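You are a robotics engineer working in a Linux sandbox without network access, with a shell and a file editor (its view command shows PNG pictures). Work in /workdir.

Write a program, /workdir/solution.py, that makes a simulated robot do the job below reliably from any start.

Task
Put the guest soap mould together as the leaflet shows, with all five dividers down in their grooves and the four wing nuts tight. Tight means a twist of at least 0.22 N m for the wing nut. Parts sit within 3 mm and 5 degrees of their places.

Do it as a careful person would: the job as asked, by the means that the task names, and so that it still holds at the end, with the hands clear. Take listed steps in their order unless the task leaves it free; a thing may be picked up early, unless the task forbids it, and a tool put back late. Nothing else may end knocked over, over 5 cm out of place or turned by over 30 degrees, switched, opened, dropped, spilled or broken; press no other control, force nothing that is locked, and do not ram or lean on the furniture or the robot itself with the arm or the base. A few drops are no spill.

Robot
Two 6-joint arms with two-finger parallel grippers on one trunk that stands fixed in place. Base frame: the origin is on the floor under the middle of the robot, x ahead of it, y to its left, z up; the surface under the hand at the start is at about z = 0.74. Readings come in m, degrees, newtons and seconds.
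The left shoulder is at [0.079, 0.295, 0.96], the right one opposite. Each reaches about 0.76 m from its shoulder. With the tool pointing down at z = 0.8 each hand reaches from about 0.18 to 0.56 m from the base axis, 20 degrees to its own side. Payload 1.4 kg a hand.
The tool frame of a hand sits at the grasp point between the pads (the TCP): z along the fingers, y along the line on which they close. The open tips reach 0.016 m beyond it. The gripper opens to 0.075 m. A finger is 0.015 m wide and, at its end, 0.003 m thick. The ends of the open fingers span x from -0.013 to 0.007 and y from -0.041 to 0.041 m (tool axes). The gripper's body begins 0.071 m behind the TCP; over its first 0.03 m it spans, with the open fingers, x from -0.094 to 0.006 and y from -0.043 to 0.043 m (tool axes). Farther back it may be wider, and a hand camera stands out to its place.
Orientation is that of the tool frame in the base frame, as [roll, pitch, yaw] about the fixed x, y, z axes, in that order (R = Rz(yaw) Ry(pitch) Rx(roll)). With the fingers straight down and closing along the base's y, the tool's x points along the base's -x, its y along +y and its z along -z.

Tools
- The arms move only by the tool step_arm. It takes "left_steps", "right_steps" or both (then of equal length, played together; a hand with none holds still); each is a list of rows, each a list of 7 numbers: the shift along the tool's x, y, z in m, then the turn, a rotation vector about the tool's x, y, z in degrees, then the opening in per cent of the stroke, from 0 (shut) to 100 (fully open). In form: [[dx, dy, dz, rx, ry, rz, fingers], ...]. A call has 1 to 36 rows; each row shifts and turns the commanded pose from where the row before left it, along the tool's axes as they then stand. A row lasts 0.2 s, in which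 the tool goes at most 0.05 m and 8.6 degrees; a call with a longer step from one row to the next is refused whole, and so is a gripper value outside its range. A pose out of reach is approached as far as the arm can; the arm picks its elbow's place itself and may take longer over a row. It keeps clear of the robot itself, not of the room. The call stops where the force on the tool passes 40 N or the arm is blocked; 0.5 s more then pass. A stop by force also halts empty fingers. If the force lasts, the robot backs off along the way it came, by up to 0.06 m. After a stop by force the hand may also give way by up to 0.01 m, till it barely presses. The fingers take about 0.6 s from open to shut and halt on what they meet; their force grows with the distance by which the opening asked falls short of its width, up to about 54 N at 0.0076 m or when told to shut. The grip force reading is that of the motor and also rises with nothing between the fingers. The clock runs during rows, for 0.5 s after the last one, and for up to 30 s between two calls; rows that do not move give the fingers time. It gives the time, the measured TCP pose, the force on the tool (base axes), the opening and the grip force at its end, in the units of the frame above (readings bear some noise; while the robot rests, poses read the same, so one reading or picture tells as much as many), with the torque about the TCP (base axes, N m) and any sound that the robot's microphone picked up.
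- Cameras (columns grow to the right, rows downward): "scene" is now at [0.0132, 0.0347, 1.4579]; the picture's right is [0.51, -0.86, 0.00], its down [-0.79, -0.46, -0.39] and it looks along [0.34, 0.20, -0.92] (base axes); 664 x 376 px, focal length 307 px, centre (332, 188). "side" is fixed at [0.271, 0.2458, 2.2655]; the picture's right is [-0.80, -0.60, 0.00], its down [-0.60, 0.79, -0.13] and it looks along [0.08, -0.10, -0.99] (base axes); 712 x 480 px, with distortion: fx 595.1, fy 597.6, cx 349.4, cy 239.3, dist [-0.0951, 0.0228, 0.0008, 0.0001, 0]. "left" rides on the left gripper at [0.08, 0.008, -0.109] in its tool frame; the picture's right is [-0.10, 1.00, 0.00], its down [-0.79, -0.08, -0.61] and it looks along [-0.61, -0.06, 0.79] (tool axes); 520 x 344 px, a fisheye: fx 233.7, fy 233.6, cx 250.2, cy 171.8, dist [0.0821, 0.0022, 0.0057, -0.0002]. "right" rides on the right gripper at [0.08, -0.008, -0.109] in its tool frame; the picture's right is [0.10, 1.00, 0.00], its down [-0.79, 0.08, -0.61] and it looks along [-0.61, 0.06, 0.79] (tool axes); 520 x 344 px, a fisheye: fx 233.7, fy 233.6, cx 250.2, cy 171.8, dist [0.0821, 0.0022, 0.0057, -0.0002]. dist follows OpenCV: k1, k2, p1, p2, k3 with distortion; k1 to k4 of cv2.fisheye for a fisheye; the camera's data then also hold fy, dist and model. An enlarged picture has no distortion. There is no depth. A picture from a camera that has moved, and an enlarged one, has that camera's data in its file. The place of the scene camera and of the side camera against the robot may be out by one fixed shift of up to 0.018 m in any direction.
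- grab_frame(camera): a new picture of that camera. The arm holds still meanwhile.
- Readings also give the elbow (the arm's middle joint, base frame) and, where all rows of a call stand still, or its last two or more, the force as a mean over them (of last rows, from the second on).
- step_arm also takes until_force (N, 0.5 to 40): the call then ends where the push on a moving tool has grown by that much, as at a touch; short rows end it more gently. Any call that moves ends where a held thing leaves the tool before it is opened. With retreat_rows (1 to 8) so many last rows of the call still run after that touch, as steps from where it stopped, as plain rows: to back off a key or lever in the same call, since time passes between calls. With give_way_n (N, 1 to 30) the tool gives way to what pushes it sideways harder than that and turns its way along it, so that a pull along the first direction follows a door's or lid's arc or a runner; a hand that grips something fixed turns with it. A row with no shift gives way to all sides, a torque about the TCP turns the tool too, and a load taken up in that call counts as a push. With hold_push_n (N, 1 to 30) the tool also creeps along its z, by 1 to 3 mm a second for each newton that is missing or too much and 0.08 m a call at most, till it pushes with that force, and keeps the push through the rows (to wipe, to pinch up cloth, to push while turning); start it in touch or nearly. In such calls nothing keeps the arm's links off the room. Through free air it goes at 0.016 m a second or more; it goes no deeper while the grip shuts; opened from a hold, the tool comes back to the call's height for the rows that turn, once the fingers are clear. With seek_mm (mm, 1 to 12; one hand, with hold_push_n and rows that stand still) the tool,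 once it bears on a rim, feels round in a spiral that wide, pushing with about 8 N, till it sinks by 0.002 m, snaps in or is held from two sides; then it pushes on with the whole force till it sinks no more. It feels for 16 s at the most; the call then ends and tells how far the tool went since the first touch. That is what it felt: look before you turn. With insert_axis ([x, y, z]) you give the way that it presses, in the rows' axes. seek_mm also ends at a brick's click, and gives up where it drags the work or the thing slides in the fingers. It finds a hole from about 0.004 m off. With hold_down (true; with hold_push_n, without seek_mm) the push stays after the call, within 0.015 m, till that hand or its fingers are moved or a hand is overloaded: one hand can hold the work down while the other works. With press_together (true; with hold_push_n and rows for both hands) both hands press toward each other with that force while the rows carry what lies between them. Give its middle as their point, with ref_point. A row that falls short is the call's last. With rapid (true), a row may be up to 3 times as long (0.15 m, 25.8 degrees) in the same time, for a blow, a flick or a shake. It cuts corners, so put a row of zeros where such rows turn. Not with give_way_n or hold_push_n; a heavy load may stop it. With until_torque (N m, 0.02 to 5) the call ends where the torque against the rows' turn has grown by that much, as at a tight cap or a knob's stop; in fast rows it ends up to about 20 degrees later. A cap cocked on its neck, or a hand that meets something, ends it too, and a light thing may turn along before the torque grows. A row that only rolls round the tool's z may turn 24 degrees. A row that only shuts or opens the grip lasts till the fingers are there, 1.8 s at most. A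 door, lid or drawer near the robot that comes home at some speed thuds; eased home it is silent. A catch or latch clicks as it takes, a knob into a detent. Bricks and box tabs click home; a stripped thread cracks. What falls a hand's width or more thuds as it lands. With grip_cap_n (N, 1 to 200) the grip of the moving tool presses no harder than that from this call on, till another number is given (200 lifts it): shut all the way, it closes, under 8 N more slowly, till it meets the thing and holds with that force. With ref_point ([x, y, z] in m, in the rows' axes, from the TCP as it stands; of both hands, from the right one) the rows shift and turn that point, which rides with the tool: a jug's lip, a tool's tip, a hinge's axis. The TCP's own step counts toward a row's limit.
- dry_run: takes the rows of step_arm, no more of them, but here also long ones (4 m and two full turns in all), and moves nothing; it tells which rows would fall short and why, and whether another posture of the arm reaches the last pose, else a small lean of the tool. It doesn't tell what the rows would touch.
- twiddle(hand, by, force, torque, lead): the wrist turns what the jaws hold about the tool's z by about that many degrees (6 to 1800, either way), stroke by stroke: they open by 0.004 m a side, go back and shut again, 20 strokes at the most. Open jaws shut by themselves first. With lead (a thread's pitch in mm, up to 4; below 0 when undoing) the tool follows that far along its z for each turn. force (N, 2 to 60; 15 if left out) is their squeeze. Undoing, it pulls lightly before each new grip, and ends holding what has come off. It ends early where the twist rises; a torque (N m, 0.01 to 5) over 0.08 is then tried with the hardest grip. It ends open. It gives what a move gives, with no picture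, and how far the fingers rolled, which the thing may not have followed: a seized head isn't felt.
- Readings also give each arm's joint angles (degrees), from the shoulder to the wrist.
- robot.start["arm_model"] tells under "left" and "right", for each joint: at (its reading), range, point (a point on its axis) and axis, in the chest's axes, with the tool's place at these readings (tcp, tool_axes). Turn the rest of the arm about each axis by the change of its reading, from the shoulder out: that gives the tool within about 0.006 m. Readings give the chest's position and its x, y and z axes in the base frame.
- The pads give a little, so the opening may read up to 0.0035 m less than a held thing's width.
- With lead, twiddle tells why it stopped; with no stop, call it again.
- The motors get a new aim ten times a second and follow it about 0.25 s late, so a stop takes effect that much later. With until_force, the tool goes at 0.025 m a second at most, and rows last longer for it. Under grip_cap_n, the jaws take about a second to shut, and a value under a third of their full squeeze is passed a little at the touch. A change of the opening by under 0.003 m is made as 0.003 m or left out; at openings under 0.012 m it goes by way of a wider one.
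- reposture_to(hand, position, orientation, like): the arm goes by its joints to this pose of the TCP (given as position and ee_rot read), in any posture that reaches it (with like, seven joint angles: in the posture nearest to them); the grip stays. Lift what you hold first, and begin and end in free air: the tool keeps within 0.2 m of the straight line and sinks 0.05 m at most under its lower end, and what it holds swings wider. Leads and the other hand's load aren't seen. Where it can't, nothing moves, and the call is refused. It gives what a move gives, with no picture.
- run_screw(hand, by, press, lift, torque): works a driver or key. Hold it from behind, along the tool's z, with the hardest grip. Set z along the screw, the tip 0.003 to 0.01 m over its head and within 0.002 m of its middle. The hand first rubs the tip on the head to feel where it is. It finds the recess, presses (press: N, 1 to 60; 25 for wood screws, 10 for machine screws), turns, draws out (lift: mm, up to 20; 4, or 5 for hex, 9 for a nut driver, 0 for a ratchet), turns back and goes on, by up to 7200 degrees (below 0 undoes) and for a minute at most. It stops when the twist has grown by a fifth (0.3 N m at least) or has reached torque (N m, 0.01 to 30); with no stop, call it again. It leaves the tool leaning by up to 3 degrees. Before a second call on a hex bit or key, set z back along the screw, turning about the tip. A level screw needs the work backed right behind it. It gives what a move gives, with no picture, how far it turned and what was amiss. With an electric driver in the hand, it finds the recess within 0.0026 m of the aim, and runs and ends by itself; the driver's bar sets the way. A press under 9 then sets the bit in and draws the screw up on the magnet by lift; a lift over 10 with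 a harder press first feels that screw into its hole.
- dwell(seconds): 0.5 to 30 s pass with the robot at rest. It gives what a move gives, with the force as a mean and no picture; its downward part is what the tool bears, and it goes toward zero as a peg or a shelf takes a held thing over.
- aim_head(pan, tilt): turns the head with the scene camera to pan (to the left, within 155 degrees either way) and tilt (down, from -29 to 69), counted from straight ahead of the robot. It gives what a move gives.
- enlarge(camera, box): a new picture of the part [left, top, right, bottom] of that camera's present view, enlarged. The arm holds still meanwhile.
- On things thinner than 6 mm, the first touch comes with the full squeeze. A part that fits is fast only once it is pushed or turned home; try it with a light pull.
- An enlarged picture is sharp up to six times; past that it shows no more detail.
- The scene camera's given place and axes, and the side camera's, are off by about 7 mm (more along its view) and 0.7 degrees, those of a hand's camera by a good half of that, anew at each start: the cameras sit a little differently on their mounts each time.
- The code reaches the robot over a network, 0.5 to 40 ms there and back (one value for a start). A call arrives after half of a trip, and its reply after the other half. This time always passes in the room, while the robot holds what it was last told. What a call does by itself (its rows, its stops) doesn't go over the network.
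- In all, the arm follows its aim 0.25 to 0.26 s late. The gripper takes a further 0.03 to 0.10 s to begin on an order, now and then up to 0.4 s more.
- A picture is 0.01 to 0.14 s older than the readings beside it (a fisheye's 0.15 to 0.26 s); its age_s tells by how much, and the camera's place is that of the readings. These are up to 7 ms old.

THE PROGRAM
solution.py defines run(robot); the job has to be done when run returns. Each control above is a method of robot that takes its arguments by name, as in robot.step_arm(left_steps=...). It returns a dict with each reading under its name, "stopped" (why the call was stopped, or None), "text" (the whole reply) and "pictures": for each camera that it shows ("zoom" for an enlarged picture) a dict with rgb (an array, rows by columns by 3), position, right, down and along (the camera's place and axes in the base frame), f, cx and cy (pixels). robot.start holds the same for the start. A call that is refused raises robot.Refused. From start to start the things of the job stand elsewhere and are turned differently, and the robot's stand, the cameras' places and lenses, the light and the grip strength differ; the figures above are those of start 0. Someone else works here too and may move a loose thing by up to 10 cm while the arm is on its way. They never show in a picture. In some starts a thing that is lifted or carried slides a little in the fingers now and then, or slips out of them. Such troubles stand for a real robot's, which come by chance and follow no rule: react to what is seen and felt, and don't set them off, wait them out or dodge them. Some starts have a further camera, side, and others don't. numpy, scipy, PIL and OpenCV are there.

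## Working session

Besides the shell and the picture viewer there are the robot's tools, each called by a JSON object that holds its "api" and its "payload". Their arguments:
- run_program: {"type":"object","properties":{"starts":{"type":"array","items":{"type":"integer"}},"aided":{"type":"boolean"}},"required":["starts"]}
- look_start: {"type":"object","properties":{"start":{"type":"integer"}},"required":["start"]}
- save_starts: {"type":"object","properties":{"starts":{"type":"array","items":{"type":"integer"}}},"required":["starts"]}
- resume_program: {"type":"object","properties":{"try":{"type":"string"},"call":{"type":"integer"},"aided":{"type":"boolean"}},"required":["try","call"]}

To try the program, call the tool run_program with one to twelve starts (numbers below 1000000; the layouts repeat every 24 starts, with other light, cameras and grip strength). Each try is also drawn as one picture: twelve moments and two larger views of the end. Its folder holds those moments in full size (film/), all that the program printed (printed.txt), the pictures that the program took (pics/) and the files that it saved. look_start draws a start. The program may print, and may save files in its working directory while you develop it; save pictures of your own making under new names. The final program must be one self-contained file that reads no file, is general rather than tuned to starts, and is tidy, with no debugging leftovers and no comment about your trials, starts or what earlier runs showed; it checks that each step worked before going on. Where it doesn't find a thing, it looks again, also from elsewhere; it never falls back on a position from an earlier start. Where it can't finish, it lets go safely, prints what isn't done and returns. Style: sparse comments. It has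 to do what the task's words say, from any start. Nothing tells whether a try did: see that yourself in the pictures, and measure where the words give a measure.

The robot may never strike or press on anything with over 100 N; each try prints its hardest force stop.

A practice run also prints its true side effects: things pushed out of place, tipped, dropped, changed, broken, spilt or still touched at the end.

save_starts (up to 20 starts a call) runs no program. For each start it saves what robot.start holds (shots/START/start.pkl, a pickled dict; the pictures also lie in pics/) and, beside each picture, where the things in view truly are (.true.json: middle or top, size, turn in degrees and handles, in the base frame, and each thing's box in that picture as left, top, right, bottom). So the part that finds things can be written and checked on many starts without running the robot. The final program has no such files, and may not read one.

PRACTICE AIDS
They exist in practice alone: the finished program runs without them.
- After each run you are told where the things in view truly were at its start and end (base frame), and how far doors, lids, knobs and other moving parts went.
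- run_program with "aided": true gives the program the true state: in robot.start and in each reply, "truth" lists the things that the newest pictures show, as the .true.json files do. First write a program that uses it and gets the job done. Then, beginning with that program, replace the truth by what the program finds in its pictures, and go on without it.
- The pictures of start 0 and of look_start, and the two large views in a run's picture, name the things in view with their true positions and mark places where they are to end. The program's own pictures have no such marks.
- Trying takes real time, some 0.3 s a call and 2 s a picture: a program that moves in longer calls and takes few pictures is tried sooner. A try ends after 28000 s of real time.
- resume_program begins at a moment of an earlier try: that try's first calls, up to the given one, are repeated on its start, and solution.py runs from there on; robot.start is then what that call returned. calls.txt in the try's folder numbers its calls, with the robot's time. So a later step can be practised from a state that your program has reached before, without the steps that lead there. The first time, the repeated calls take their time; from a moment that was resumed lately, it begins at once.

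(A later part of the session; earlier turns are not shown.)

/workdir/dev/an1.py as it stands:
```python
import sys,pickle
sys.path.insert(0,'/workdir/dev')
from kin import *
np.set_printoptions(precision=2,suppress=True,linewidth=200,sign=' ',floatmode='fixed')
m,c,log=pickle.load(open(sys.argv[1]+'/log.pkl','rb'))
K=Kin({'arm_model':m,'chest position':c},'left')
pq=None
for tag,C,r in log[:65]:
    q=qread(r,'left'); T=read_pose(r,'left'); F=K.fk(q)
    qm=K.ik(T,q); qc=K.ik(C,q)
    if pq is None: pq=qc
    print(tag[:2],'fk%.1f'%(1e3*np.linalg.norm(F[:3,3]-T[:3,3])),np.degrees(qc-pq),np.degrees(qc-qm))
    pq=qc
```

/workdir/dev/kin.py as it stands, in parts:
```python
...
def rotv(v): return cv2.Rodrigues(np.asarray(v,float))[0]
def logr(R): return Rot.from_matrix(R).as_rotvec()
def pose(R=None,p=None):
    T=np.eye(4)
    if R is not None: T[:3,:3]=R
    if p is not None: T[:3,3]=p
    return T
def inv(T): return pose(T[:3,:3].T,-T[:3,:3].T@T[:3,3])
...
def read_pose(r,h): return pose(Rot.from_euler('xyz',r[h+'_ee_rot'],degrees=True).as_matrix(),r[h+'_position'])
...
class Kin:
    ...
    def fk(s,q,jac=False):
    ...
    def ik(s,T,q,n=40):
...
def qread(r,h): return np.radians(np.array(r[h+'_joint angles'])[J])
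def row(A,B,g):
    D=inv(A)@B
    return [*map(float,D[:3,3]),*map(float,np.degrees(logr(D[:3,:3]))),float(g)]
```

```bash
cd /workdir; d=$(ls -d runs/* | tail -1); python3 dev/an1.py $d
```

```text
bi fk0.4 [ 0.00  0.00  0.00  0.00  0.00  0.00] [ 0.01  0.63 -0.57  0.52  0.29  0.31]
ra fk0.2 [ 0.32  1.11  1.21 -0.91 -1.03 -0.84] [ 0.28  0.69  0.14 -0.29 -0.30 -0.38]
ra fk0.2 [ 0.02 -2.14 -0.74  2.07  0.19  0.24] [ 0.27 -0.82 -0.92  0.58 -0.14 -0.15]
ra fk0.4 [-1.30  0.08 -1.39 -1.85 -0.46 -0.68] [-0.23 -0.73 -0.81 -0.28 -0.42 -0.44]
ra fk0.4 [ 1.41  1.97  1.74  1.29  2.08  2.47] [ 0.21  0.77  0.55  0.16  0.37  0.47]
ra fk0.4 [-1.06 -0.13 -0.19 -1.30  0.40 -0.66] [-0.16  0.38  0.02 -0.36  0.46 -0.12]
ra fk0.1 [ 1.16 -2.07 -1.00  0.06 -0.74 -1.28] [ 0.16 -1.03 -0.38 -0.02 -0.33 -0.63]
ra fk0.7 [ 0.17  1.68  0.75 -0.24  0.15 -0.22] [ 0.27  0.52  0.01  0.04 -0.10 -0.41]
ra fk0.6 [-1.63  0.73  0.35 -0.37 -1.40  1.70] [-0.30  0.94  0.20 -0.26 -0.22  0.16]
ra fk0.6 [ 1.69 -0.17 -1.54  2.08  1.89 -0.01] [ 0.15  0.71 -0.85  0.53  0.09  0.00]
ra fk0.3 [ 0.27  0.17  2.07 -0.51  0.08 -2.00] [ 0.23  0.51  0.51 -0.08  0.15 -0.38]
ra fk0.5 [ 0.16 -0.11 -2.05 -0.85 -0.06  2.50] [ 0.16  0.21 -0.32 -0.43  0.16  0.29]
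ra fk0.2 [-1.53 -2.15  1.69  0.86 -2.12 -1.54] [-0.31 -1.24  0.64  0.26 -0.54 -0.58]
ra fk0.3 [-0.03  2.17 -1.28  0.32  1.75  1.58] [-0.29  0.83 -0.35  0.28  0.05  0.44]
ra fk0.5 [ 0.89 -0.72 -0.22 -1.53 -1.58 -2.38] [ 0.20 -0.11 -0.04 -0.43 -0.30 -0.63]
ra fk0.5 [-1.64  0.50 -0.67  0.22  0.00  0.22] [-0.35  0.31 -0.64 -0.24 -0.39 -0.43]
ra fk0.6 [ 1.46  0.20  0.54  1.80  0.54  0.23] [ 0.20  0.52 -0.09  0.52  0.07 -0.10]
ba fk0.5 [-0.34 -1.12  0.72 -1.13  0.31  0.67] [ 0.01 -0.58  0.09 -0.11  0.38  0.41]
cr fk0.5 [ 0.10 -0.10  0.10  0.20  0.20  0.20] [ 0.00 -0.54 -0.03  0.28  0.32  0.20]
cr fk0.4 [ 0.10 -0.10  0.10  0.20  0.20  0.20] [ 0.09 -0.58 -0.34  0.47  0.47  0.39]
cr fk0.2 [ 0.10 -0.10  0.10  0.20  0.20  0.20] [ 0.14 -0.76 -0.19  0.12  0.39  0.25]
cr fk0.2 [ 0.10 -0.10  0.10  0.20  0.20  0.20] [ 0.24 -0.89 -0.03  0.30  0.59  0.44]
cr fk0.5 [ 0.10 -0.10  0.10  0.20  0.20  0.20] [ 0.25 -0.90 -0.04  0.34  0.44  0.26]
cr fk0.4 [ 0.10 -0.10  0.10  0.20  0.20  0.20] [ 0.31 -0.97  0.02  0.50  0.33  0.42]
cr fk0.3 [ 0.10 -0.10  0.10  0.20  0.20  0.20] [ 0.25 -0.86  0.07  0.58  0.41  0.35]
cr fk0.9 [ 0.10 -0.10  0.10  0.20  0.20  0.20] [ 0.27 -0.53 -0.24  0.59  0.48  0.37]
cr fk0.1 [ 0.10 -0.10  0.10  0.20  0.20  0.20] [ 0.34 -0.63 -0.11  0.67  0.72  0.54]
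cr fk0.5 [ 0.10 -0.10  0.10  0.20  0.20  0.20] [ 0.26 -0.70 -0.36  0.33  0.58  0.36]
cr fk0.3 [ 0.10 -0.10  0.10  0.20  0.20  0.20] [ 0.11 -0.78 -0.23  0.56  0.29  0.40]
cr fk0.2 [ 0.10 -0.10  0.10  0.20  0.20  0.20] [ 0.21 -0.89 -0.13  0.53  0.29  0.20]
cr fk0.4 [ 0.10 -0.10  0.10  0.20  0.20  0.20] [ 0.26 -0.95 -0.00  0.66  0.49  0.35]
cr fk0.6 [ 0.10 -0.10  0.10  0.20  0.20  0.20] [ 0.28 -0.90  0.03  0.62  0.45  0.16]
cr fk0.2 [ 0.10 -0.10  0.10  0.20  0.20  0.20] [ 0.26 -0.99  0.11  0.84  0.42  0.44]
cr fk0.3 [ 0.10 -0.10  0.10  0.20  0.20  0.20] [ 0.36 -0.68 -0.15  0.99  0.62  0.64]
cr fk0.2 [ 0.10 -0.10  0.10  0.20  0.20  0.20] [ 0.21 -0.80 -0.11  0.61  0.50  0.39]
cr fk0.3 [ 0.10 -0.10  0.10  0.20  0.20  0.20] [ 0.32 -0.71 -0.24  0.99  0.74  0.60]
cr fk0.5 [ 0.10 -0.10  0.10  0.20  0.20  0.20] [ 0.19 -0.77 -0.18  0.69  0.33  0.14]
cr fk0.6 [ 0.10 -0.10  0.10  0.20  0.20  0.20] [ 0.26 -0.74 -0.33  0.77  0.54  0.33]
cr fk0.2 [-0.10  0.10 -0.10 -0.20 -0.20 -0.20] [ 0.14 -0.60 -0.48  0.59  0.34  0.10]
cr fk0.2 [-0.10  0.10 -0.10 -0.20 -0.20 -0.20] [ 0.04 -0.52 -0.52  0.35  0.14 -0.09]
cr fk0.4 [-0.10  0.10 -0.10 -0.20 -0.20 -0.20] [ 0.06 -0.42 -0.52  0.17 -0.02 -0.28]
cr fk0.2 [-0.10  0.10 -0.10 -0.20 -0.20 -0.20] [ 0.04 -0.27 -0.36  0.08 -0.11 -0.40]
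cr fk0.1 [-0.10  0.10 -0.10 -0.20 -0.20 -0.20] [-0.16 -0.25 -0.38 -0.16 -0.39 -0.61]
cr fk0.4 [-0.10  0.10 -0.10 -0.20 -0.20 -0.20] [-0.10 -0.15 -0.56  0.01 -0.31 -0.44]
cr fk0.4 [-0.10  0.10 -0.10 -0.20 -0.20 -0.20] [-0.20  0.01 -0.71 -0.20 -0.51 -0.64]
cr fk0.7 [-0.10  0.10 -0.10 -0.20 -0.20 -0.20] [-0.23  0.08 -0.76 -0.26 -0.47 -0.46]
cr fk0.1 [-0.10  0.10 -0.10 -0.20 -0.20 -0.20] [-0.30  0.19 -0.76 -0.06 -0.38 -0.52]
cr fk0.4 [-0.10  0.10 -0.10 -0.20 -0.20 -0.20] [-0.33  0.24 -0.70 -0.04 -0.41 -0.55]
cr fk0.3 [-0.10  0.10 -0.10 -0.20 -0.20 -0.20] [-0.35  0.29 -0.68 -0.32 -0.61 -0.78]
cr fk0.5 [-0.10  0.10 -0.10 -0.20 -0.20 -0.20] [-0.33  0.43 -0.42 -0.35 -0.43 -0.54]
cr fk0.6 [-0.10  0.10 -0.10 -0.20 -0.20 -0.20] [-0.34  0.40 -0.21 -0.61 -0.59 -0.65]
cr fk0.4 [-0.10  0.10 -0.10 -0.20 -0.20 -0.20] [-0.28  0.49 -0.28 -0.26 -0.41 -0.39]
cr fk0.3 [-0.10  0.10 -0.10 -0.20 -0.20 -0.20] [-0.38  0.68 -0.57 -0.00 -0.56 -0.59]
cr fk0.3 [-0.10  0.10 -0.10 -0.20 -0.20 -0.20] [-0.46  0.68 -0.56 -0.31 -0.72 -0.77]
cr fk0.5 [-0.10  0.10 -0.10 -0.20 -0.20 -0.20] [-0.44  0.79 -0.63  0.00 -0.52 -0.54]
cr fk0.2 [-0.10  0.10 -0.10 -0.20 -0.20 -0.20] [-0.39  0.60 -0.50 -0.10 -0.41 -0.70]
cr fk0.3 [-0.10  0.10 -0.10 -0.20 -0.20 -0.20] [-0.39  0.59 -0.31 -0.24 -0.61 -0.39]
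cr fk0.2 [-0.10  0.10 -0.10 -0.20 -0.20 -0.20] [-0.29  0.67 -0.39  0.09 -0.40 -0.59]
di fk0.2 [-0.84  0.31 -0.45  0.41  0.89 -0.75] [-0.01  0.14 -0.31  0.14  0.03 -0.21]
di fk0.4 [ 0.70 -0.33  1.41  0.15 -1.27  0.29] [ 0.01 -0.27  0.16 -0.25 -0.08 -0.20]
di fk0.7 [-0.17  1.01 -1.32 -1.19  1.14  1.08] [ 0.02  0.10 -0.13  0.16 -0.09 -0.04]
di fk0.3 [ 0.81 -0.27 -0.14 -0.08 -0.42 -0.20] [-0.06 -0.19  0.01 -0.09 -0.10 -0.03]
di fk0.6 [-0.37 -0.56 -0.11  0.77 -0.29 -1.25] [-0.03 -0.48 -0.09  0.18 -0.18  0.03]
di fk0.3 [ 0.42  0.80  0.79 -0.41 -0.67  1.17] [ 0.11 -0.13  0.28 -0.24  0.12  0.02]
di fk0.4 [ 0.38 -1.81 -0.18  0.85 -0.02 -0.57] [-0.04 -0.44  0.00 -0.17  0.02 -0.09]
```

```bash
cd /workdir; cat >> dev/kin.py <<'E'
def downR(yaw): return rotv([0,0,yaw])@np.diag([-1.,1,-1])
class SimpleArm:
    def __init__(s,robot,h):
        s.r=robot;s.h=h;s.K=Kin(robot.start,h);s.cmd=read_pose(robot.start,h);s.q=s.K.ik(s.cmd,qread(robot.start,h));s.g=100;s.last=robot.start
    def go(s,T,**k):
        D=inv(s.cmd)@T; w=logr(D[:3,:3]); n=int(max(1,np.ceil(np.linalg.norm(D[:3,3])/0.03),np.ceil(np.degrees(np.linalg.norm(w))/6)))
        Ts=[s.cmd@pose(rotv(w*(i+1)/n),D[:3,3]*(i+1)/n) for i in range(n)]
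        return s.rows(Ts,**k)
    def rows(s,Ts,**k):
        for i in range(0,len(Ts),36):
            rows=[]
            for T in Ts[i:i+36]: rows.append(row(s.cmd,T,s.g)); s.cmd=T
            s.last=s.r.step_arm(**{s.h+'_steps':rows},**k)
        return s.last
def project(p,X):
    R=np.array([p['right'],p['down'],p['along']]); c=(np.atleast_2d(X)-p['position'])@R.T
    if p.get('model')=='fisheye':
        r=np.hypot(c[:,0],c[:,1]); t=np.arctan2(r,c[:,2]); k=p['dist']; td=t*(1+k[0]*t**2+k[1]*t**4+k[2]*t**6+k[3]*t**8)
        return np.c_[p['f']*td*c[:,0]/r+p['cx'],p['fy']*td*c[:,1]/r+p['cy']]
    return np.c_[p['f']*c[:,0]/c[:,2]+p['cx'],p['f']*c[:,1]/c[:,2]+p['cy']]
E
cat > solution.py <<'E'
import sys,pickle
sys.path.insert(0,'/workdir/dev')
from kin import *
def run(robot):
    L=SimpleArm(robot,'left'); R=SimpleArm(robot,'right'); out=[]
    def shot(A,tag,pts,half=50):
        p=robot.grab_frame(camera=A.h)['pictures'][A.h]; out.append((tag,A.last,p))
        for X in pts:
            u,v=project(p,X)[0]
            b=[int(np.clip(u-half,0,520-2*half)),int(np.clip(v-half,0,344-2*half))]; b+=[b[0]+2*half,b[1]+2*half]
            out.append((tag+str(b),A.last,robot.enlarge(camera=A.h,box=b)['pictures']['zoom']))
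        pickle.dump(out,open('out.pkl','wb'))
    R.go(pose(downR(0),[0.30,-0.40,0.97]))
    L.go(pose(downR(0),[0.41,0.22,0.93])); L.go(pose(downR(0),[0.41,0.22,0.83]))
    shot(L,'wall',[[0.37,0.209,0.78],[0.385,0.262,0.78],[0.43,0.2,0.78]])
    L.go(pose(downR(0),[0.33,0.37,0.90])); L.go(pose(downR(0),[0.34,0.37,0.82]))
    shot(L,'short',[[0.30,0.37,0.78],[0.29,0.259,0.75]])
    L.go(pose(downR(0),[0.34,0.259,0.84])); L.go(pose(downR(0),[0.335,0.259,0.78]))
    shot(L,'nut',[[0.29,0.259,0.75]])
    L.go(pose(downR(0),[0.34,0.259,0.90])); L.go(pose(downR(-0.5),[0.40,0.10,0.90])); L.go(pose(downR(-0.5),[0.39,0.09,0.85]))
    shot(L,'stud',[[0.42,0.085,0.81],[0.357,0.10,0.755]])
    L.go(pose(downR(0),[0.34,0.3,0.95]))
    R.go(pose(downR(0),[0.43,-0.16,0.93])); R.go(pose(downR(1.3),[0.42,-0.2,0.86]))
    shot(R,'div',[[0.44,-0.26,0.78],[0.37,-0.24,0.78]],70)
    R.go(pose(downR(1.3),[0.42,-0.2,0.9]));R.go(pose(downR(-1.5),[0.43,-0.10,0.9]));R.go(pose(downR(-1.5),[0.44,-0.13,0.84]))
    shot(R,'div2',[[0.456,-0.127,0.78],[0.40,-0.11,0.78]],70)
E

```

```text
(no output)
```

{"api": "run_program", "payload": {"starts": [5]}}

```text
start 5: the program ran to its end; ended at 32 s after 34 calls; force stops 0; side effects: none; picture: runs/008_start5/film.png
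truly, at the start (base frame, m): mould base middle [0.524, 0.009, 0.783], turned -3.0 degrees; long mould wall middle [0.478, 0.196, 0.761], turned 173.0 degrees; short mould wall middle [0.3, 0.37, 0.761], turned 49.0 degrees; clamp bar middle [0.294, 0.058, 0.747], turned -99.0 degrees; long mould wall middle [0.497, 0.262, 0.761], turned 180.0 degrees; short mould wall middle [0.644, 0.305, 0.761], turned 173.0 degrees; clamp bar middle [0.357, 0.03, 0.747], turned -89.0 degrees; long divider middle [0.456, -0.127, 0.771], turned -16.0 degrees; long divider middle [0.447, -0.161, 0.771], turned -16.0 degrees; short divider middle [0.437, -0.194, 0.771], turned -16.0 degrees; short divider middle [0.427, -0.228, 0.771], turned -16.0 degrees; short divider middle [0.417, -0.261, 0.771], turned -16.0 degrees; wing nut middle [0.316, -0.172, 0.749], turned -27.0 degrees; wing nut middle [0.33, -0.1, 0.749], turned 37.0 degrees; wing nut middle [0.29, 0.259, 0.749], turned 0.0 degrees; wing nut middle [0.271, -0.24, 0.749], turned -2.0 degrees
truly, at the end (base frame, m): mould base middle [0.524, 0.009, 0.783], turned -3.0 degrees; long mould wall middle [0.478, 0.196, 0.761], turned 173.0 degrees; short mould wall middle [0.3, 0.37, 0.761], turned 49.0 degrees; clamp bar middle [0.294, 0.058, 0.747], turned -99.0 degrees; long mould wall middle [0.497, 0.262, 0.761], turned 180.0 degrees; short mould wall middle [0.644, 0.305, 0.761], turned 173.0 degrees; clamp bar middle [0.357, 0.03, 0.747], turned -89.0 degrees; long divider middle [0.456, -0.127, 0.771], turned -16.0 degrees; long divider middle [0.447, -0.161, 0.771], turned -16.0 degrees; short divider middle [0.437, -0.194, 0.771], turned -16.0 degrees; short divider middle [0.427, -0.228, 0.771], turned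 -16.0 degrees; short divider middle [0.417, -0.261, 0.771], turned -16.0 degrees; wing nut middle [0.316, -0.172, 0.749], turned -27.0 degrees; wing nut middle [0.33, -0.1, 0.749], turned 37.0 degrees; wing nut middle [0.29, 0.259, 0.749], turned 0.0 degrees; wing nut middle [0.271, -0.24, 0.749], turned -2.0 degrees
```

```bash
cd /workdir; cat > dev/mos.py <<'E'
import cv2,numpy as np
def mosaic(ims,path,cols=3,size=(520,520),tags=None,rgb=True):
    out=[]
    for i,im in enumerate(ims):
        if rgb: im=im[:,:,::-1]
        s=min(size[0]/im.shape[1],size[1]/im.shape[0]); im=cv2.resize(np.ascontiguousarray(im),None,fx=s,fy=s,interpolation=cv2.INTER_AREA if s<1 else cv2.INTER_CUBIC)
        c=np.zeros((size[1],size[0],3),np.uint8); c[:im.shape[0],:im.shape[1]]=im[:size[1],:size[0]]
        cv2.putText(c,str(tags[i] if tags else i),(3,14),0,0.45,(0,255,255),1); out.append(c)
    while len(out)%cols: out.append(np.zeros_like(out[0]))
    cv2.imwrite(path,np.vstack([np.hstack(out[i:i+cols]) for i in range(0,len(out),cols)]))
E
d=$(ls -d runs/* | tail -1); python3 -c "
import sys,pickle;sys.path.insert(0,'dev')
from mos import *
o=pickle.load(open('$d/out.pkl','rb'))
print(len(o))
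mosaic([x[2]['rgb'] for x in o[:9]],'pics/a.png',tags=[x[0] for x in o[:9]])
mosaic([x[2]['rgb'] for x in o[9:]],'pics/b.png',tags=[x[0] for x in o[9:]])
"
```

```text
18
```

View /workdir/pics/a.png

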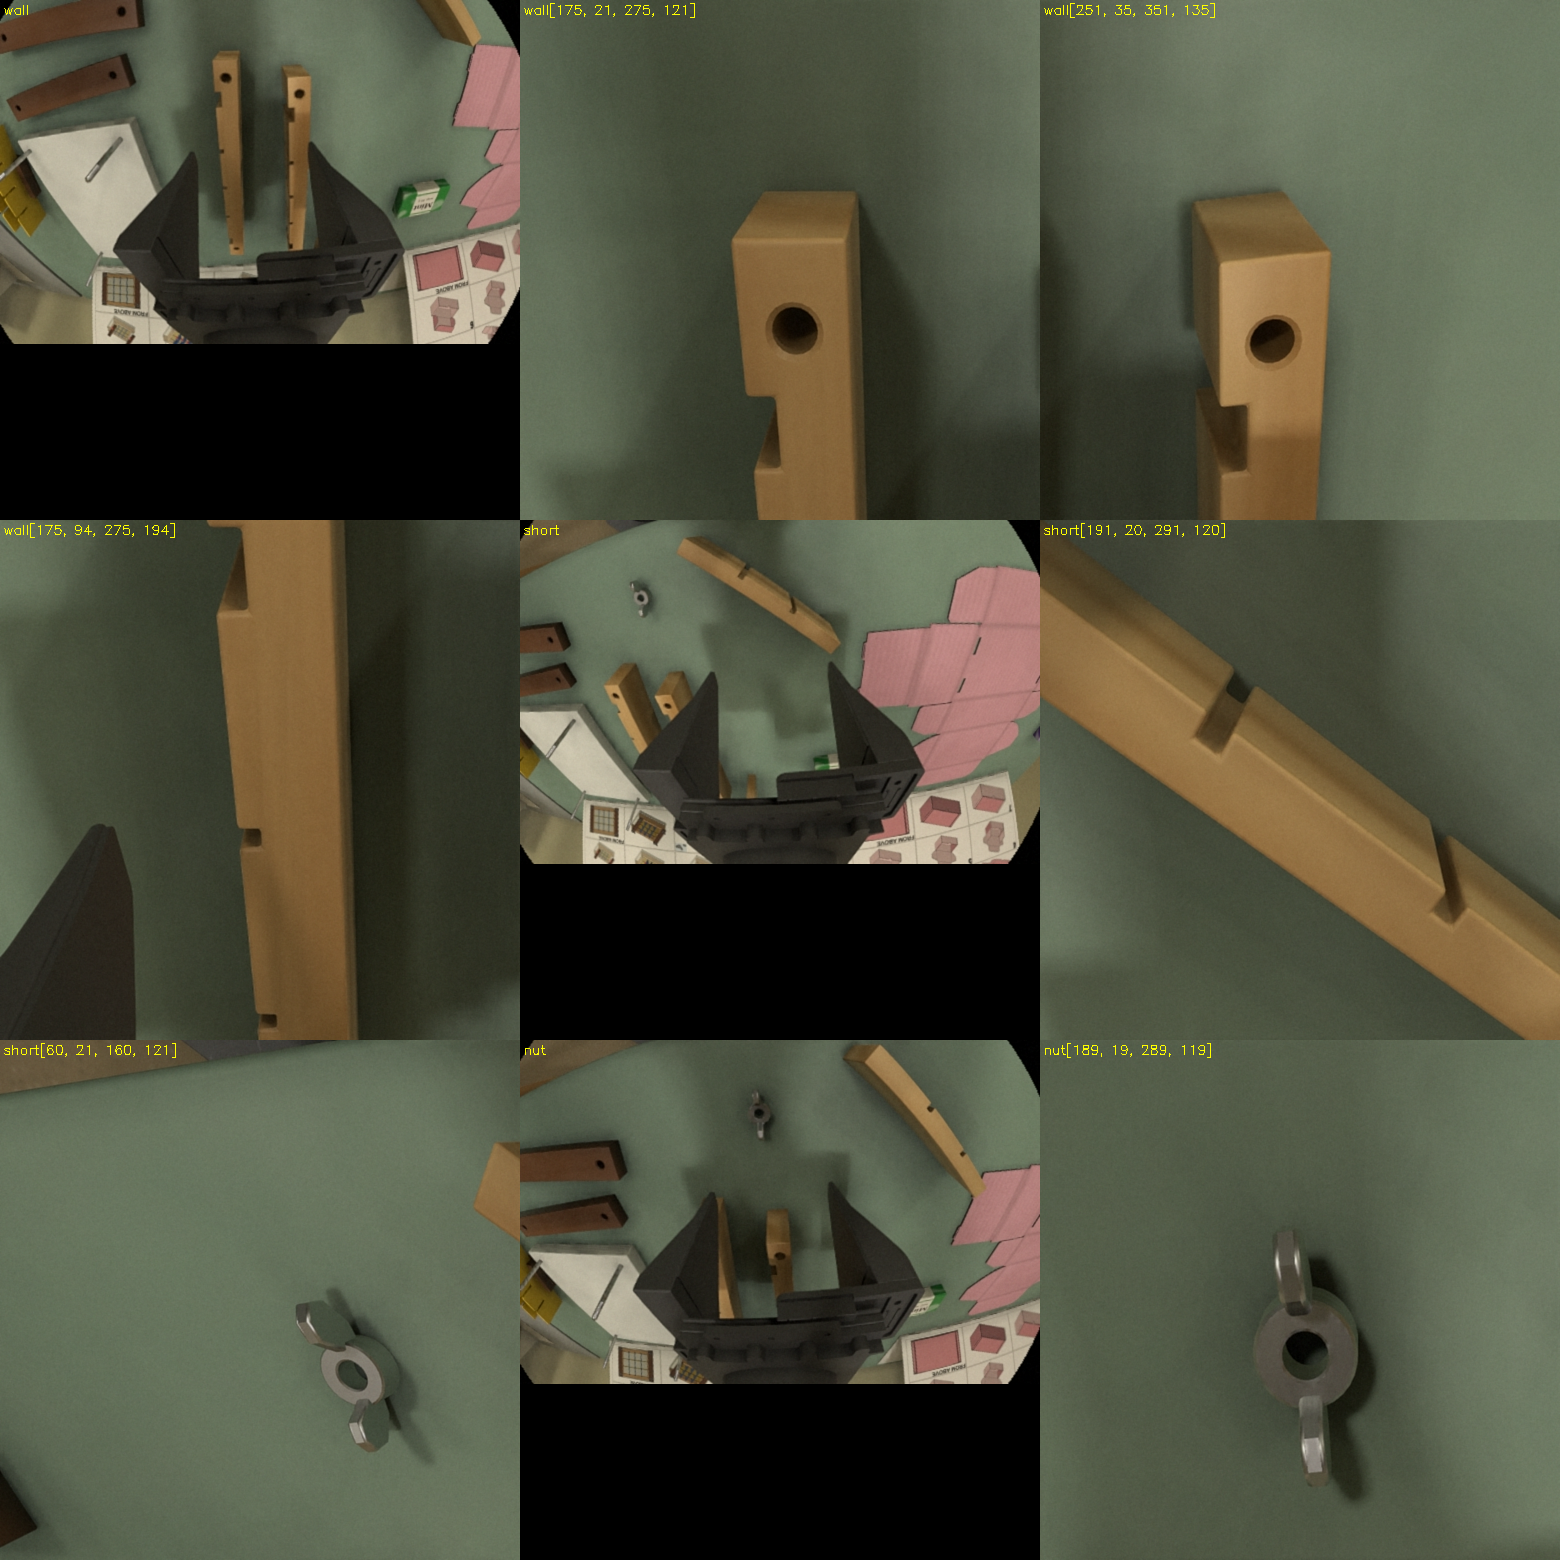

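View /workdir/pics/b.png

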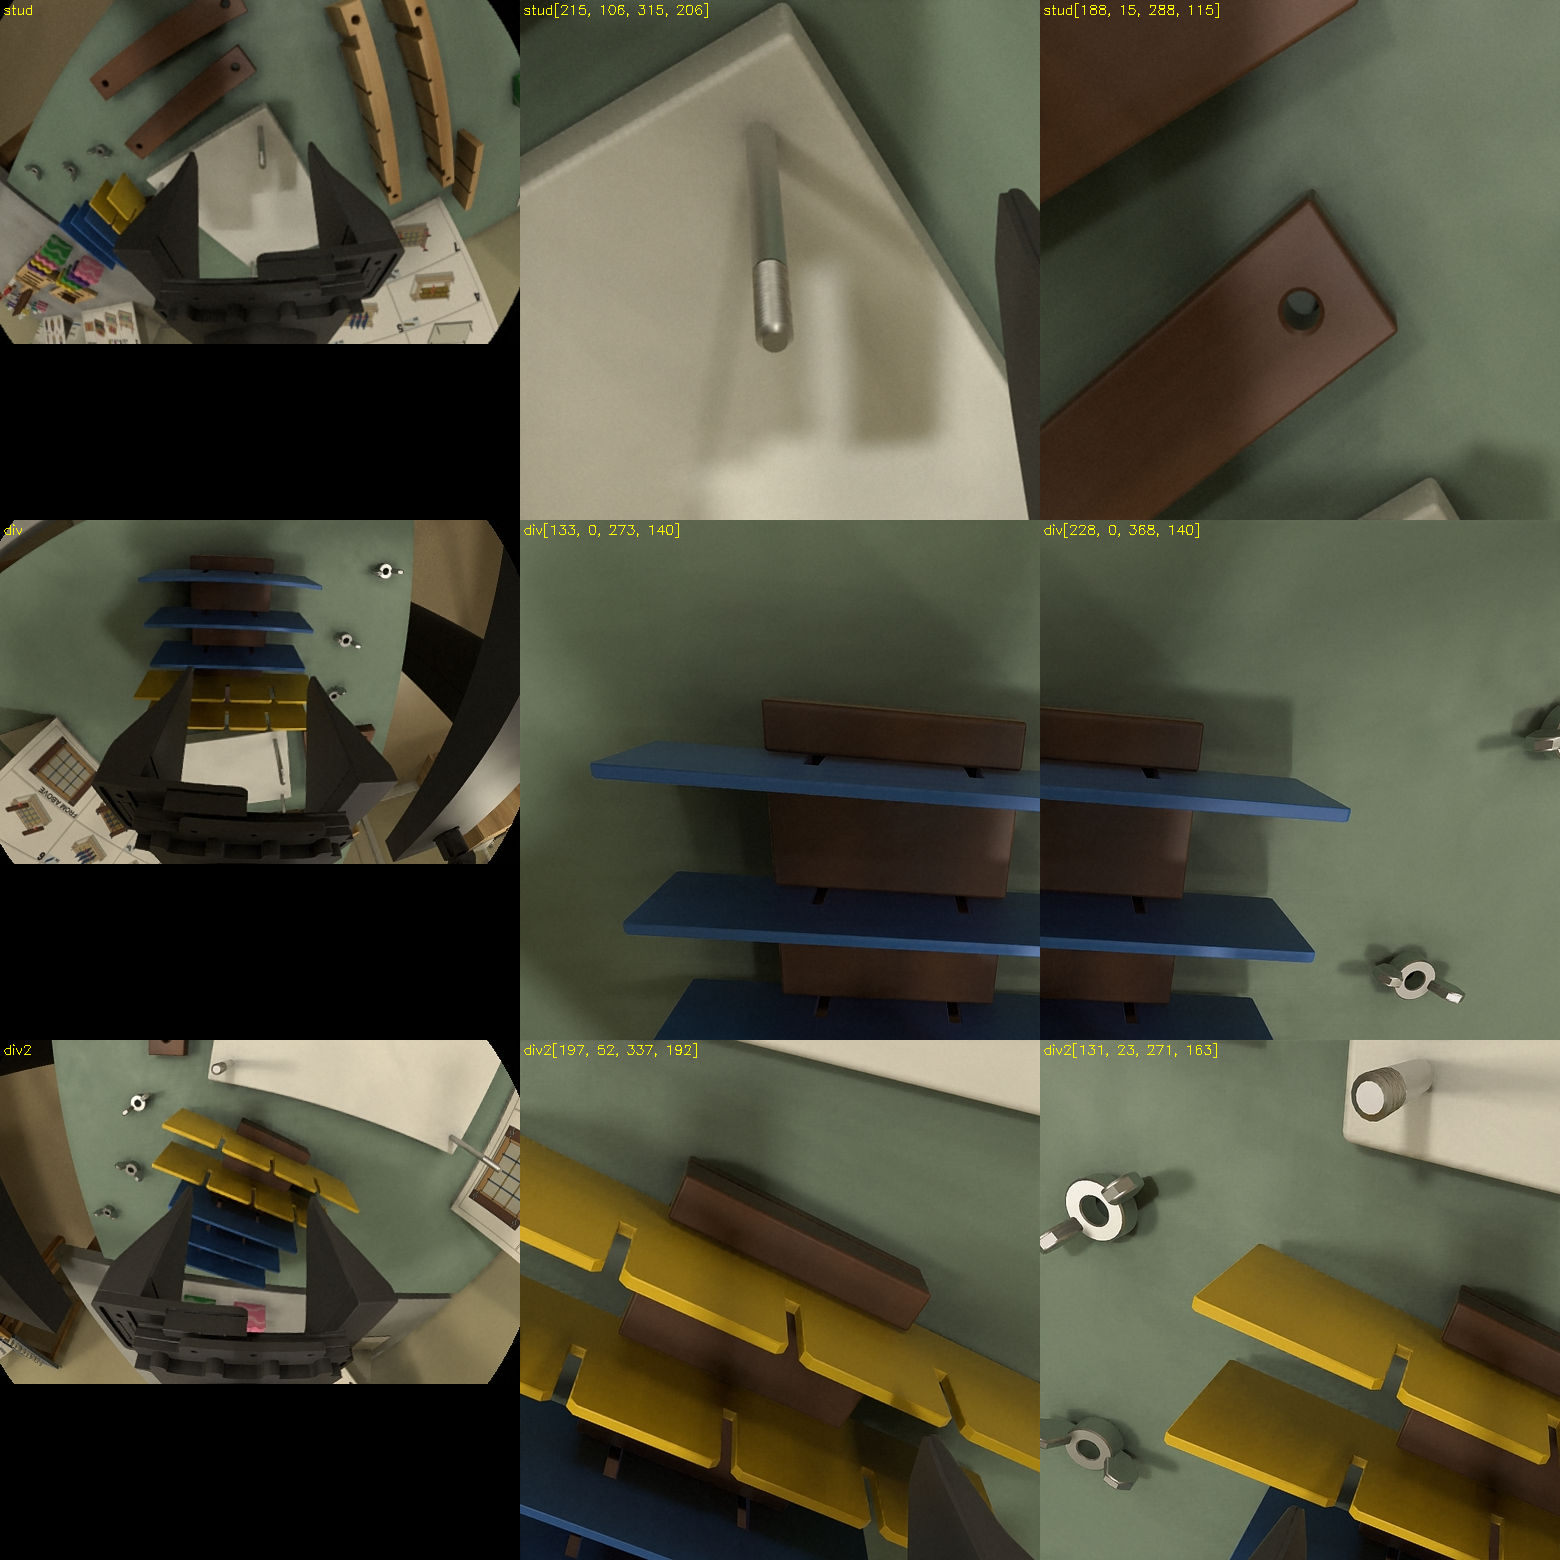

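```bash
cd /workdir; cat > solution.py <<'E'
import sys,pickle
sys.path.insert(0,'/workdir/dev')
from kin import *
def run(robot):
    L=SimpleArm(robot,'left'); out=[]
    def shot(A,tag):
        p=robot.grab_frame(camera=A.h)['pictures'][A.h]; out.append((tag,A.last,p))
        pickle.dump(out,open('out.pkl','wb'))
    L.go(pose(downR(0),[0.38,0.237,0.93])); L.go(pose(downR(0),[0.38,0.237,0.85])); shot(L,'above')
    L.go(pose(downR(0),[0.38,0.237,0.79])); shot(L,'low')
    L.g=0; r=L.rows([L.cmd]*5); print(r['left_gripper_width'],r['left_grip_force']); shot(L,'grip')
    for i in range(1,9):
        r=L.go(pose(downR(0),[0.38+0.012*i,0.237,0.79])); print(r['left_position'],r['left_force'],r['left_torque'],r['stopped'])
    shot(L,'dragged')
    L.g=100; L.rows([L.cmd]*4); L.go(pose(downR(0),[0.45,0.237,0.9])); shot(L,'end')
E

```

```text
(no output)
```

{"api": "run_program", "payload": {"starts": [0]}}

```text
start 0: the program ran to its end; ended at 15 s after 19 calls; force stops 0; side effects: none; picture: runs/009_start0/film.png
truly, at the start (base frame, m): mould base middle [0.442, 0.121, 0.783], turned -95.0 degrees; long mould wall middle [0.577, 0.408, 0.761], turned 26.0 degrees; short mould wall middle [0.306, 0.439, 0.761], turned -172.0 degrees; clamp bar middle [0.252, 0.156, 0.747], turned -87.0 degrees; long mould wall middle [0.32, 0.311, 0.761], turned 173.0 degrees; short mould wall middle [0.288, 0.5, 0.761], turned 3.0 degrees; clamp bar middle [0.307, 0.13, 0.747], turned -89.0 degrees; long divider middle [0.501, -0.039, 0.771], turned -1.0 degrees; long divider middle [0.5, -0.074, 0.771], turned -1.0 degrees; short divider middle [0.5, -0.109, 0.771], turned -1.0 degrees; short divider middle [0.499, -0.144, 0.771], turned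 -1.0 degrees; short divider middle [0.499, -0.179, 0.771], turned -1.0 degrees; wing nut middle [0.361, -0.067, 0.749], turned 155.0 degrees; wing nut middle [0.355, -0.139, 0.749], turned -99.0 degrees; wing nut middle [0.581, 0.019, 0.749], turned -132.0 degrees; wing nut middle [0.294, -0.086, 0.749], turned -4.0 degrees
truly, at the end (base frame, m): mould base middle [0.48, 0.116, 0.783], turned -111.0 degrees; long mould wall middle [0.577, 0.408, 0.761], turned 26.0 degrees; short mould wall middle [0.306, 0.439, 0.761], turned -172.0 degrees; clamp bar middle [0.252, 0.156, 0.747], turned -87.0 degrees; long mould wall middle [0.32, 0.311, 0.761], turned 173.0 degrees; short mould wall middle [0.288, 0.5, 0.761], turned 3.0 degrees; clamp bar middle [0.307, 0.13, 0.747], turned -89.0 degrees; long divider middle [0.501, -0.045, 0.771], turned -1.0 degrees; long divider middle [0.5, -0.08, 0.771], turned -1.0 degrees; short divider middle [0.499, -0.115, 0.771], turned -1.0 degrees; short divider middle [0.498, -0.15, 0.771], turned -1.0 degrees; short divider middle [0.497, -0.185, 0.771], turned -1.0 degrees; wing nut middle [0.361, -0.067, 0.749], turned 155.0 degrees; wing nut middle [0.355, -0.139, 0.749], turned -99.0 degrees; wing nut middle [0.581, 0.019, 0.749], turned -132.0 degrees; wing nut middle [0.294, -0.086, 0.749], turned -4.0 degrees
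0.0056 54.0
[0.3815, 0.2351, 0.7924] [-5.3, 0.6, 0.1] [-0.44, -0.25, 0.06] None
[0.3867, 0.2364, 0.7923] [-4.8, 3.2, 0.6] [-0.51, -0.22, 0.04] None
[0.3951, 0.2381, 0.792] [-6.2, 4.5, 0.6] [-0.72, -0.11, 0.0] None
[0.4058, 0.2385, 0.7923] [-5.5, 4.1, -0.2] [-0.5, 0.12, 0.02] None
[0.4159, 0.2392, 0.7921] [-3.9, 3.3, 1.1] [-0.47, 0.26, -0.07] None
[0.4279, 0.2393, 0.7923] [-5.3, 3.3, 0.6] [-0.54, -0.05, -0.01] None
[0.4407, 0.2405, 0.7922] [-6.5, 3.2, -0.2] [-0.6, 0.1, -0.05] None
[0.4545, 0.2411, 0.7922] [-5.0, 3.1, -0.1] [-0.6, 0.22, -0.09] None
```

```bash
cd /workdir; d=$(ls -d runs/* | tail -1); python3 -c "
import sys,pickle;sys.path.insert(0,'dev')
from mos import *
o=pickle.load(open('$d/out.pkl','rb'))
mosaic([x[2]['rgb'] for x in o[:9]],'pics/a.png',size=(520,344),tags=[x[0] for x in o[:9]])
"
```

```text
(no output)
```

View /workdir/pics/a.png

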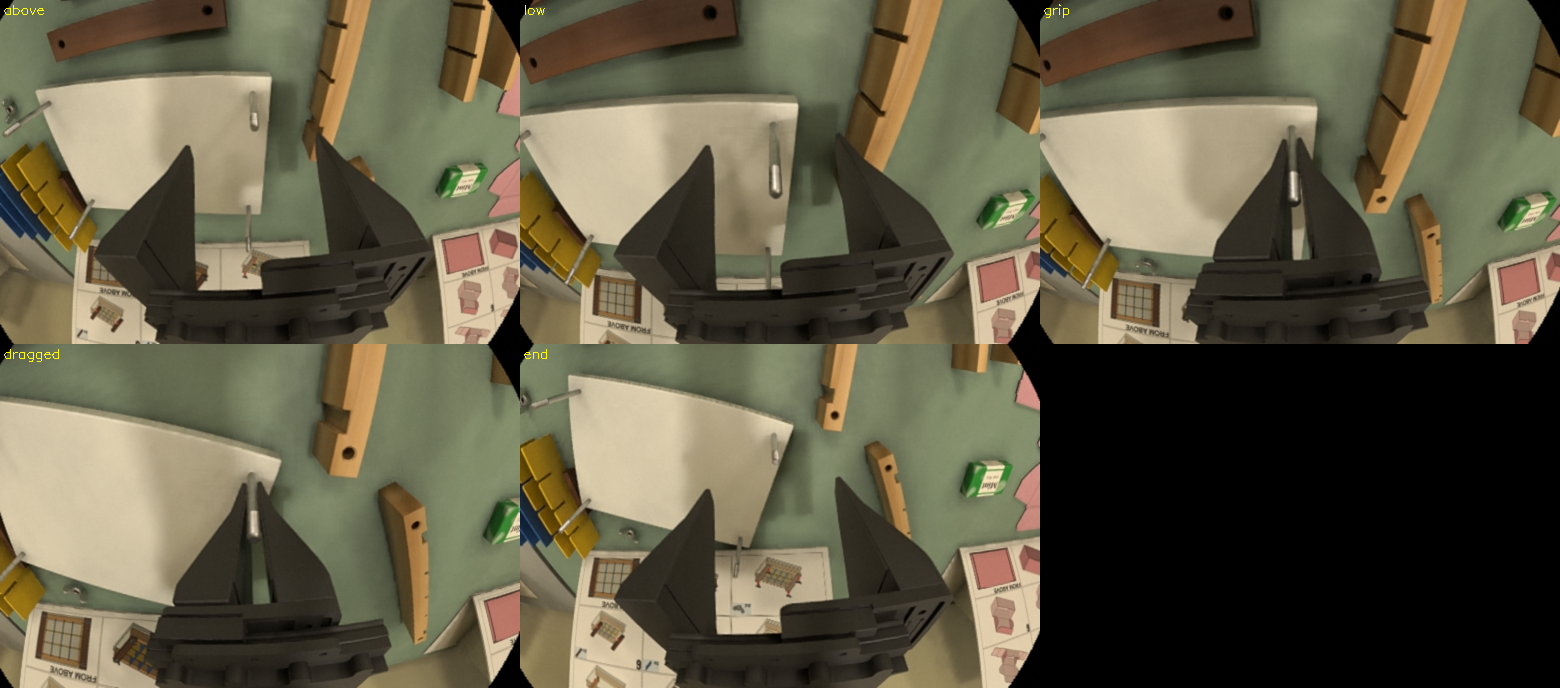

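```bash
cd /workdir; cat > solution.py <<'E'
import sys,pickle
sys.path.insert(0,'/workdir/dev')
from kin import *
def run(robot):
    L=SimpleArm(robot,'left'); out=[]
    L.go(pose(downR(0),[0.38,0.237,0.93])); L.go(pose(downR(0),[0.38,0.237,0.85]))
    L.go(pose(downR(0),[0.38,0.237,0.79]))
    L.g=0; r=L.rows([L.cmd]*5)
    for i in range(1,9):
        r=L.go(pose(downR(0),[0.38-0.014*i,0.237-0.002*i,0.79]))
    L.g=100; L.rows([L.cmd]*4); L.go(pose(downR(0),[0.27,0.22,0.93]))
E

```

```text
(no output)
```

{"api": "run_program", "payload": {"starts": [0]}}

```text
start 0: the program ran to its end; ended at 15 s after 14 calls; force stops 0; side effects: none; picture: runs/010_start0/film.png
truly, at the start (base frame, m): mould base middle [0.442, 0.121, 0.783], turned -95.0 degrees; long mould wall middle [0.577, 0.408, 0.761], turned 26.0 degrees; short mould wall middle [0.306, 0.439, 0.761], turned -172.0 degrees; clamp bar middle [0.252, 0.156, 0.747], turned -87.0 degrees; long mould wall middle [0.32, 0.311, 0.761], turned 173.0 degrees; short mould wall middle [0.288, 0.5, 0.761], turned 3.0 degrees; clamp bar middle [0.307, 0.13, 0.747], turned -89.0 degrees; long divider middle [0.501, -0.039, 0.771], turned -1.0 degrees; long divider middle [0.5, -0.074, 0.771], turned -1.0 degrees; short divider middle [0.5, -0.109, 0.771], turned -1.0 degrees; short divider middle [0.499, -0.144, 0.771], turned -1.0 degrees; short divider middle [0.499, -0.179, 0.771], turned -1.0 degrees; wing nut middle [0.361, -0.067, 0.749], turned 155.0 degrees; wing nut middle [0.355, -0.139, 0.749], turned -99.0 degrees; wing nut middle [0.581, 0.019, 0.749], turned -132.0 degrees; wing nut middle [0.294, -0.086, 0.749], turned -4.0 degrees
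truly, at the end (base frame, m): mould base middle [0.404, 0.128, 0.783], turned -78.0 degrees; long mould wall middle [0.577, 0.408, 0.761], turned 26.0 degrees; short mould wall middle [0.306, 0.439, 0.761], turned -172.0 degrees; clamp bar middle [0.252, 0.156, 0.747], turned -87.0 degrees; long mould wall middle [0.32, 0.311, 0.761], turned 173.0 degrees; short mould wall middle [0.288, 0.5, 0.761], turned 3.0 degrees; clamp bar middle [0.296, 0.128, 0.747], turned -80.0 degrees; long divider middle [0.501, -0.039, 0.771], turned -1.0 degrees; long divider middle [0.5, -0.074, 0.771], turned -1.0 degrees; short divider middle [0.5, -0.109, 0.771], turned -1.0 degrees; short divider middle [0.499, -0.144, 0.771], turned -1.0 degrees; short divider middle [0.499, -0.179, 0.771], turned -1.0 degrees; wing nut middle [0.361, -0.067, 0.749], turned 155.0 degrees; wing nut middle [0.355, -0.139, 0.749], turned -99.0 degrees; wing nut middle [0.581, 0.019, 0.749], turned -132.0 degrees; wing nut middle [0.294, -0.086, 0.749], turned -4.0 degrees
```

```bash
cd /workdir; cat > solution.py <<'E'
import sys,pickle
sys.path.insert(0,'/workdir/dev')
from kin import *
def run(robot):
    L=SimpleArm(robot,'left'); out=[]
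    R=downR(-1.57)
    L.go(pose(R,[0.39,0.02,0.93])); L.go(pose(R,[0.365,0.018,0.85]))
    L.go(pose(R,[0.365,0.018,0.79]))
    L.g=0; r=L.rows([L.cmd]*5); print(r['left_gripper_width'])
    for i in range(1,11):
        r=L.go(pose(R,[0.365-0.014*i,0.018,0.79])); print(r['left_position'],r['left_force'],r['left_gripper_width'])
    L.g=60; L.rows([L.cmd]*4); L.go(pose(R,[0.23,0.018,0.93]))
E

```

```text
(no output)
```

{"api": "run_program", "payload": {"starts": [0]}}

```text
start 0: the program ran to its end; ended at 19 s after 16 calls; force stops 0; side effects: none; picture: runs/011_start0/film.png
truly, at the start (base frame, m): mould base middle [0.442, 0.121, 0.783], turned -95.0 degrees; long mould wall middle [0.577, 0.408, 0.761], turned 26.0 degrees; short mould wall middle [0.306, 0.439, 0.761], turned -172.0 degrees; clamp bar middle [0.252, 0.156, 0.747], turned -87.0 degrees; long mould wall middle [0.32, 0.311, 0.761], turned 173.0 degrees; short mould wall middle [0.288, 0.5, 0.761], turned 3.0 degrees; clamp bar middle [0.307, 0.13, 0.747], turned -89.0 degrees; long divider middle [0.501, -0.039, 0.771], turned -1.0 degrees; long divider middle [0.5, -0.074, 0.771], turned -1.0 degrees; short divider middle [0.5, -0.109, 0.771], turned -1.0 degrees; short divider middle [0.499, -0.144, 0.771], turned -1.0 degrees; short divider middle [0.499, -0.179, 0.771], turned -1.0 degrees; wing nut middle [0.361, -0.067, 0.749], turned 155.0 degrees; wing nut middle [0.355, -0.139, 0.749], turned -99.0 degrees; wing nut middle [0.581, 0.019, 0.749], turned -132.0 degrees; wing nut middle [0.294, -0.086, 0.749], turned -4.0 degrees
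truly, at the end (base frame, m): mould base middle [0.368, 0.086, 0.783], turned -120.0 degrees; long mould wall middle [0.577, 0.408, 0.761], turned 26.0 degrees; short mould wall middle [0.306, 0.439, 0.761], turned -172.0 degrees; clamp bar middle [0.231, 0.162, 0.747], turned -104.0 degrees; long mould wall middle [0.32, 0.311, 0.761], turned 173.0 degrees; short mould wall middle [0.288, 0.5, 0.761], turned 3.0 degrees; clamp bar middle [0.273, 0.137, 0.747], turned -117.0 degrees; long divider middle [0.494, -0.052, 0.771], turned 5.0 degrees; long divider middle [0.496, -0.087, 0.771], turned 4.0 degrees; short divider middle [0.499, -0.122, 0.771], turned 4.0 degrees; short divider middle [0.501, -0.157, 0.771], turned 4.0 degrees; short divider middle [0.504, -0.192, 0.771], turned 4.0 degrees; wing nut middle [0.361, -0.067, 0.749], turned 155.0 degrees; wing nut middle [0.355, -0.139, 0.749], turned -99.0 degrees; wing nut middle [0.581, 0.019, 0.749], turned -132.0 degrees; wing nut middle [0.294, -0.086, 0.749], turned -4.0 degrees
0.0056
[0.3604, 0.0155, 0.7954] [5.2, -3.7, 3.1] 0.0056
[0.3568, 0.0154, 0.795] [6.2, -1.6, 3.2] 0.0056
[0.3435, 0.016, 0.7955] [6.5, -0.6, 2.5] 0.0056
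[0.3308, 0.0171, 0.7952] [6.9, -0.4, 3.1] 0.0056
[0.3205, 0.0183, 0.7956] [7.2, 0.1, 4.1] 0.0056
[0.3061, 0.0192, 0.7954] [6.8, 0.5, 3.9] 0.0056
[0.2931, 0.0199, 0.7953] [6.7, 0.4, 5.3] 0.0056
[0.279, 0.02, 0.7954] [7.6, -0.8, 3.8] 0.0056
[0.2648, 0.0204, 0.7956] [7.6, -0.4, 2.1] 0.0056
[0.2505, 0.0202, 0.7955] [7.1, -0.7, 4.5] 0.0056
```

```bash
cd /workdir; cat >> dev/kin.py <<'E'
def goq(A,q1):
    q0=A.K.ik(A.cmd,qread(A.last,A.h)); n=1
    while True:
        Ts=[A.K.fk(q0+(q1-q0)*(i+1)/n) for i in range(n)]
        Ds=[inv(a)@b for a,b in zip([A.cmd]+Ts,Ts)]
        if all(np.linalg.norm(D[:3,3])<0.04 and np.linalg.norm(logr(D[:3,:3]))<np.radians(8) for D in Ds): break
        n+=1
    return A.rows(Ts)
E
cat > solution.py <<'E'
import sys,pickle,os
sys.path.insert(0,'/workdir/dev')
from kin import *
def run(robot):
    L=SimpleArm(robot,'left'); R=SimpleArm(robot,'right'); out={'start':{k:v for k,v in robot.start.items() if k!='pictures'}}
    n=int(os.getcwd().split('start')[-1])
    for A in (L,R): goq(A,np.radians([-75,0,97,83,90,0]))
    robot.aim_head(pan=15,tilt=58)
    out['full']=robot.grab_frame(camera='scene')['pictures']['scene']
    out['tiles']=[robot.enlarge(camera='scene',box=[i*221,j*125,i*221+222,j*125+126])['pictures']['zoom'] for j in range(3) for i in range(3)]
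    out['hand']=[]
    if n in (0,2,4,16):
        rng=np.random.default_rng(n)
        for A in (L,R):
            k=0
            while k<24:
                P=[rng.uniform(0.3,0.55),rng.uniform(-0.05,0.35) if A.h=='left' else rng.uniform(-0.25,0.15),rng.uniform(0.87,0.95)]
                T=pose(downR(rng.uniform(-2.2,2.2))@rotv([0,rng.choice([0,0,rng.uniform(-0.5,0.5)]),0]),P)
                q=A.K.ik(T,np.radians([0,30,70,80,90,0]))
                if np.abs(A.K.fk(q)-T).max()>1e-4 or (q<A.K.lim[:,0]+0.03).any() or (q>A.K.lim[:,1]-0.03).any() or q[2]<0.5: continue
                r=goq(A,q); k+=1
                r.pop('pictures'); out['hand'].append((A.h,A.cmd,r,robot.grab_frame(camera=A.h)['pictures'][A.h]))
            goq(A,np.radians([0,0,97,83,90,0])); goq(A,np.radians([-75,0,97,83,90,0]))
    os.makedirs('/workdir/data',exist_ok=True)
    pickle.dump(out,open(f'/workdir/data/survey{n}.pkl','wb'))
E
```

```text
(no output)
```

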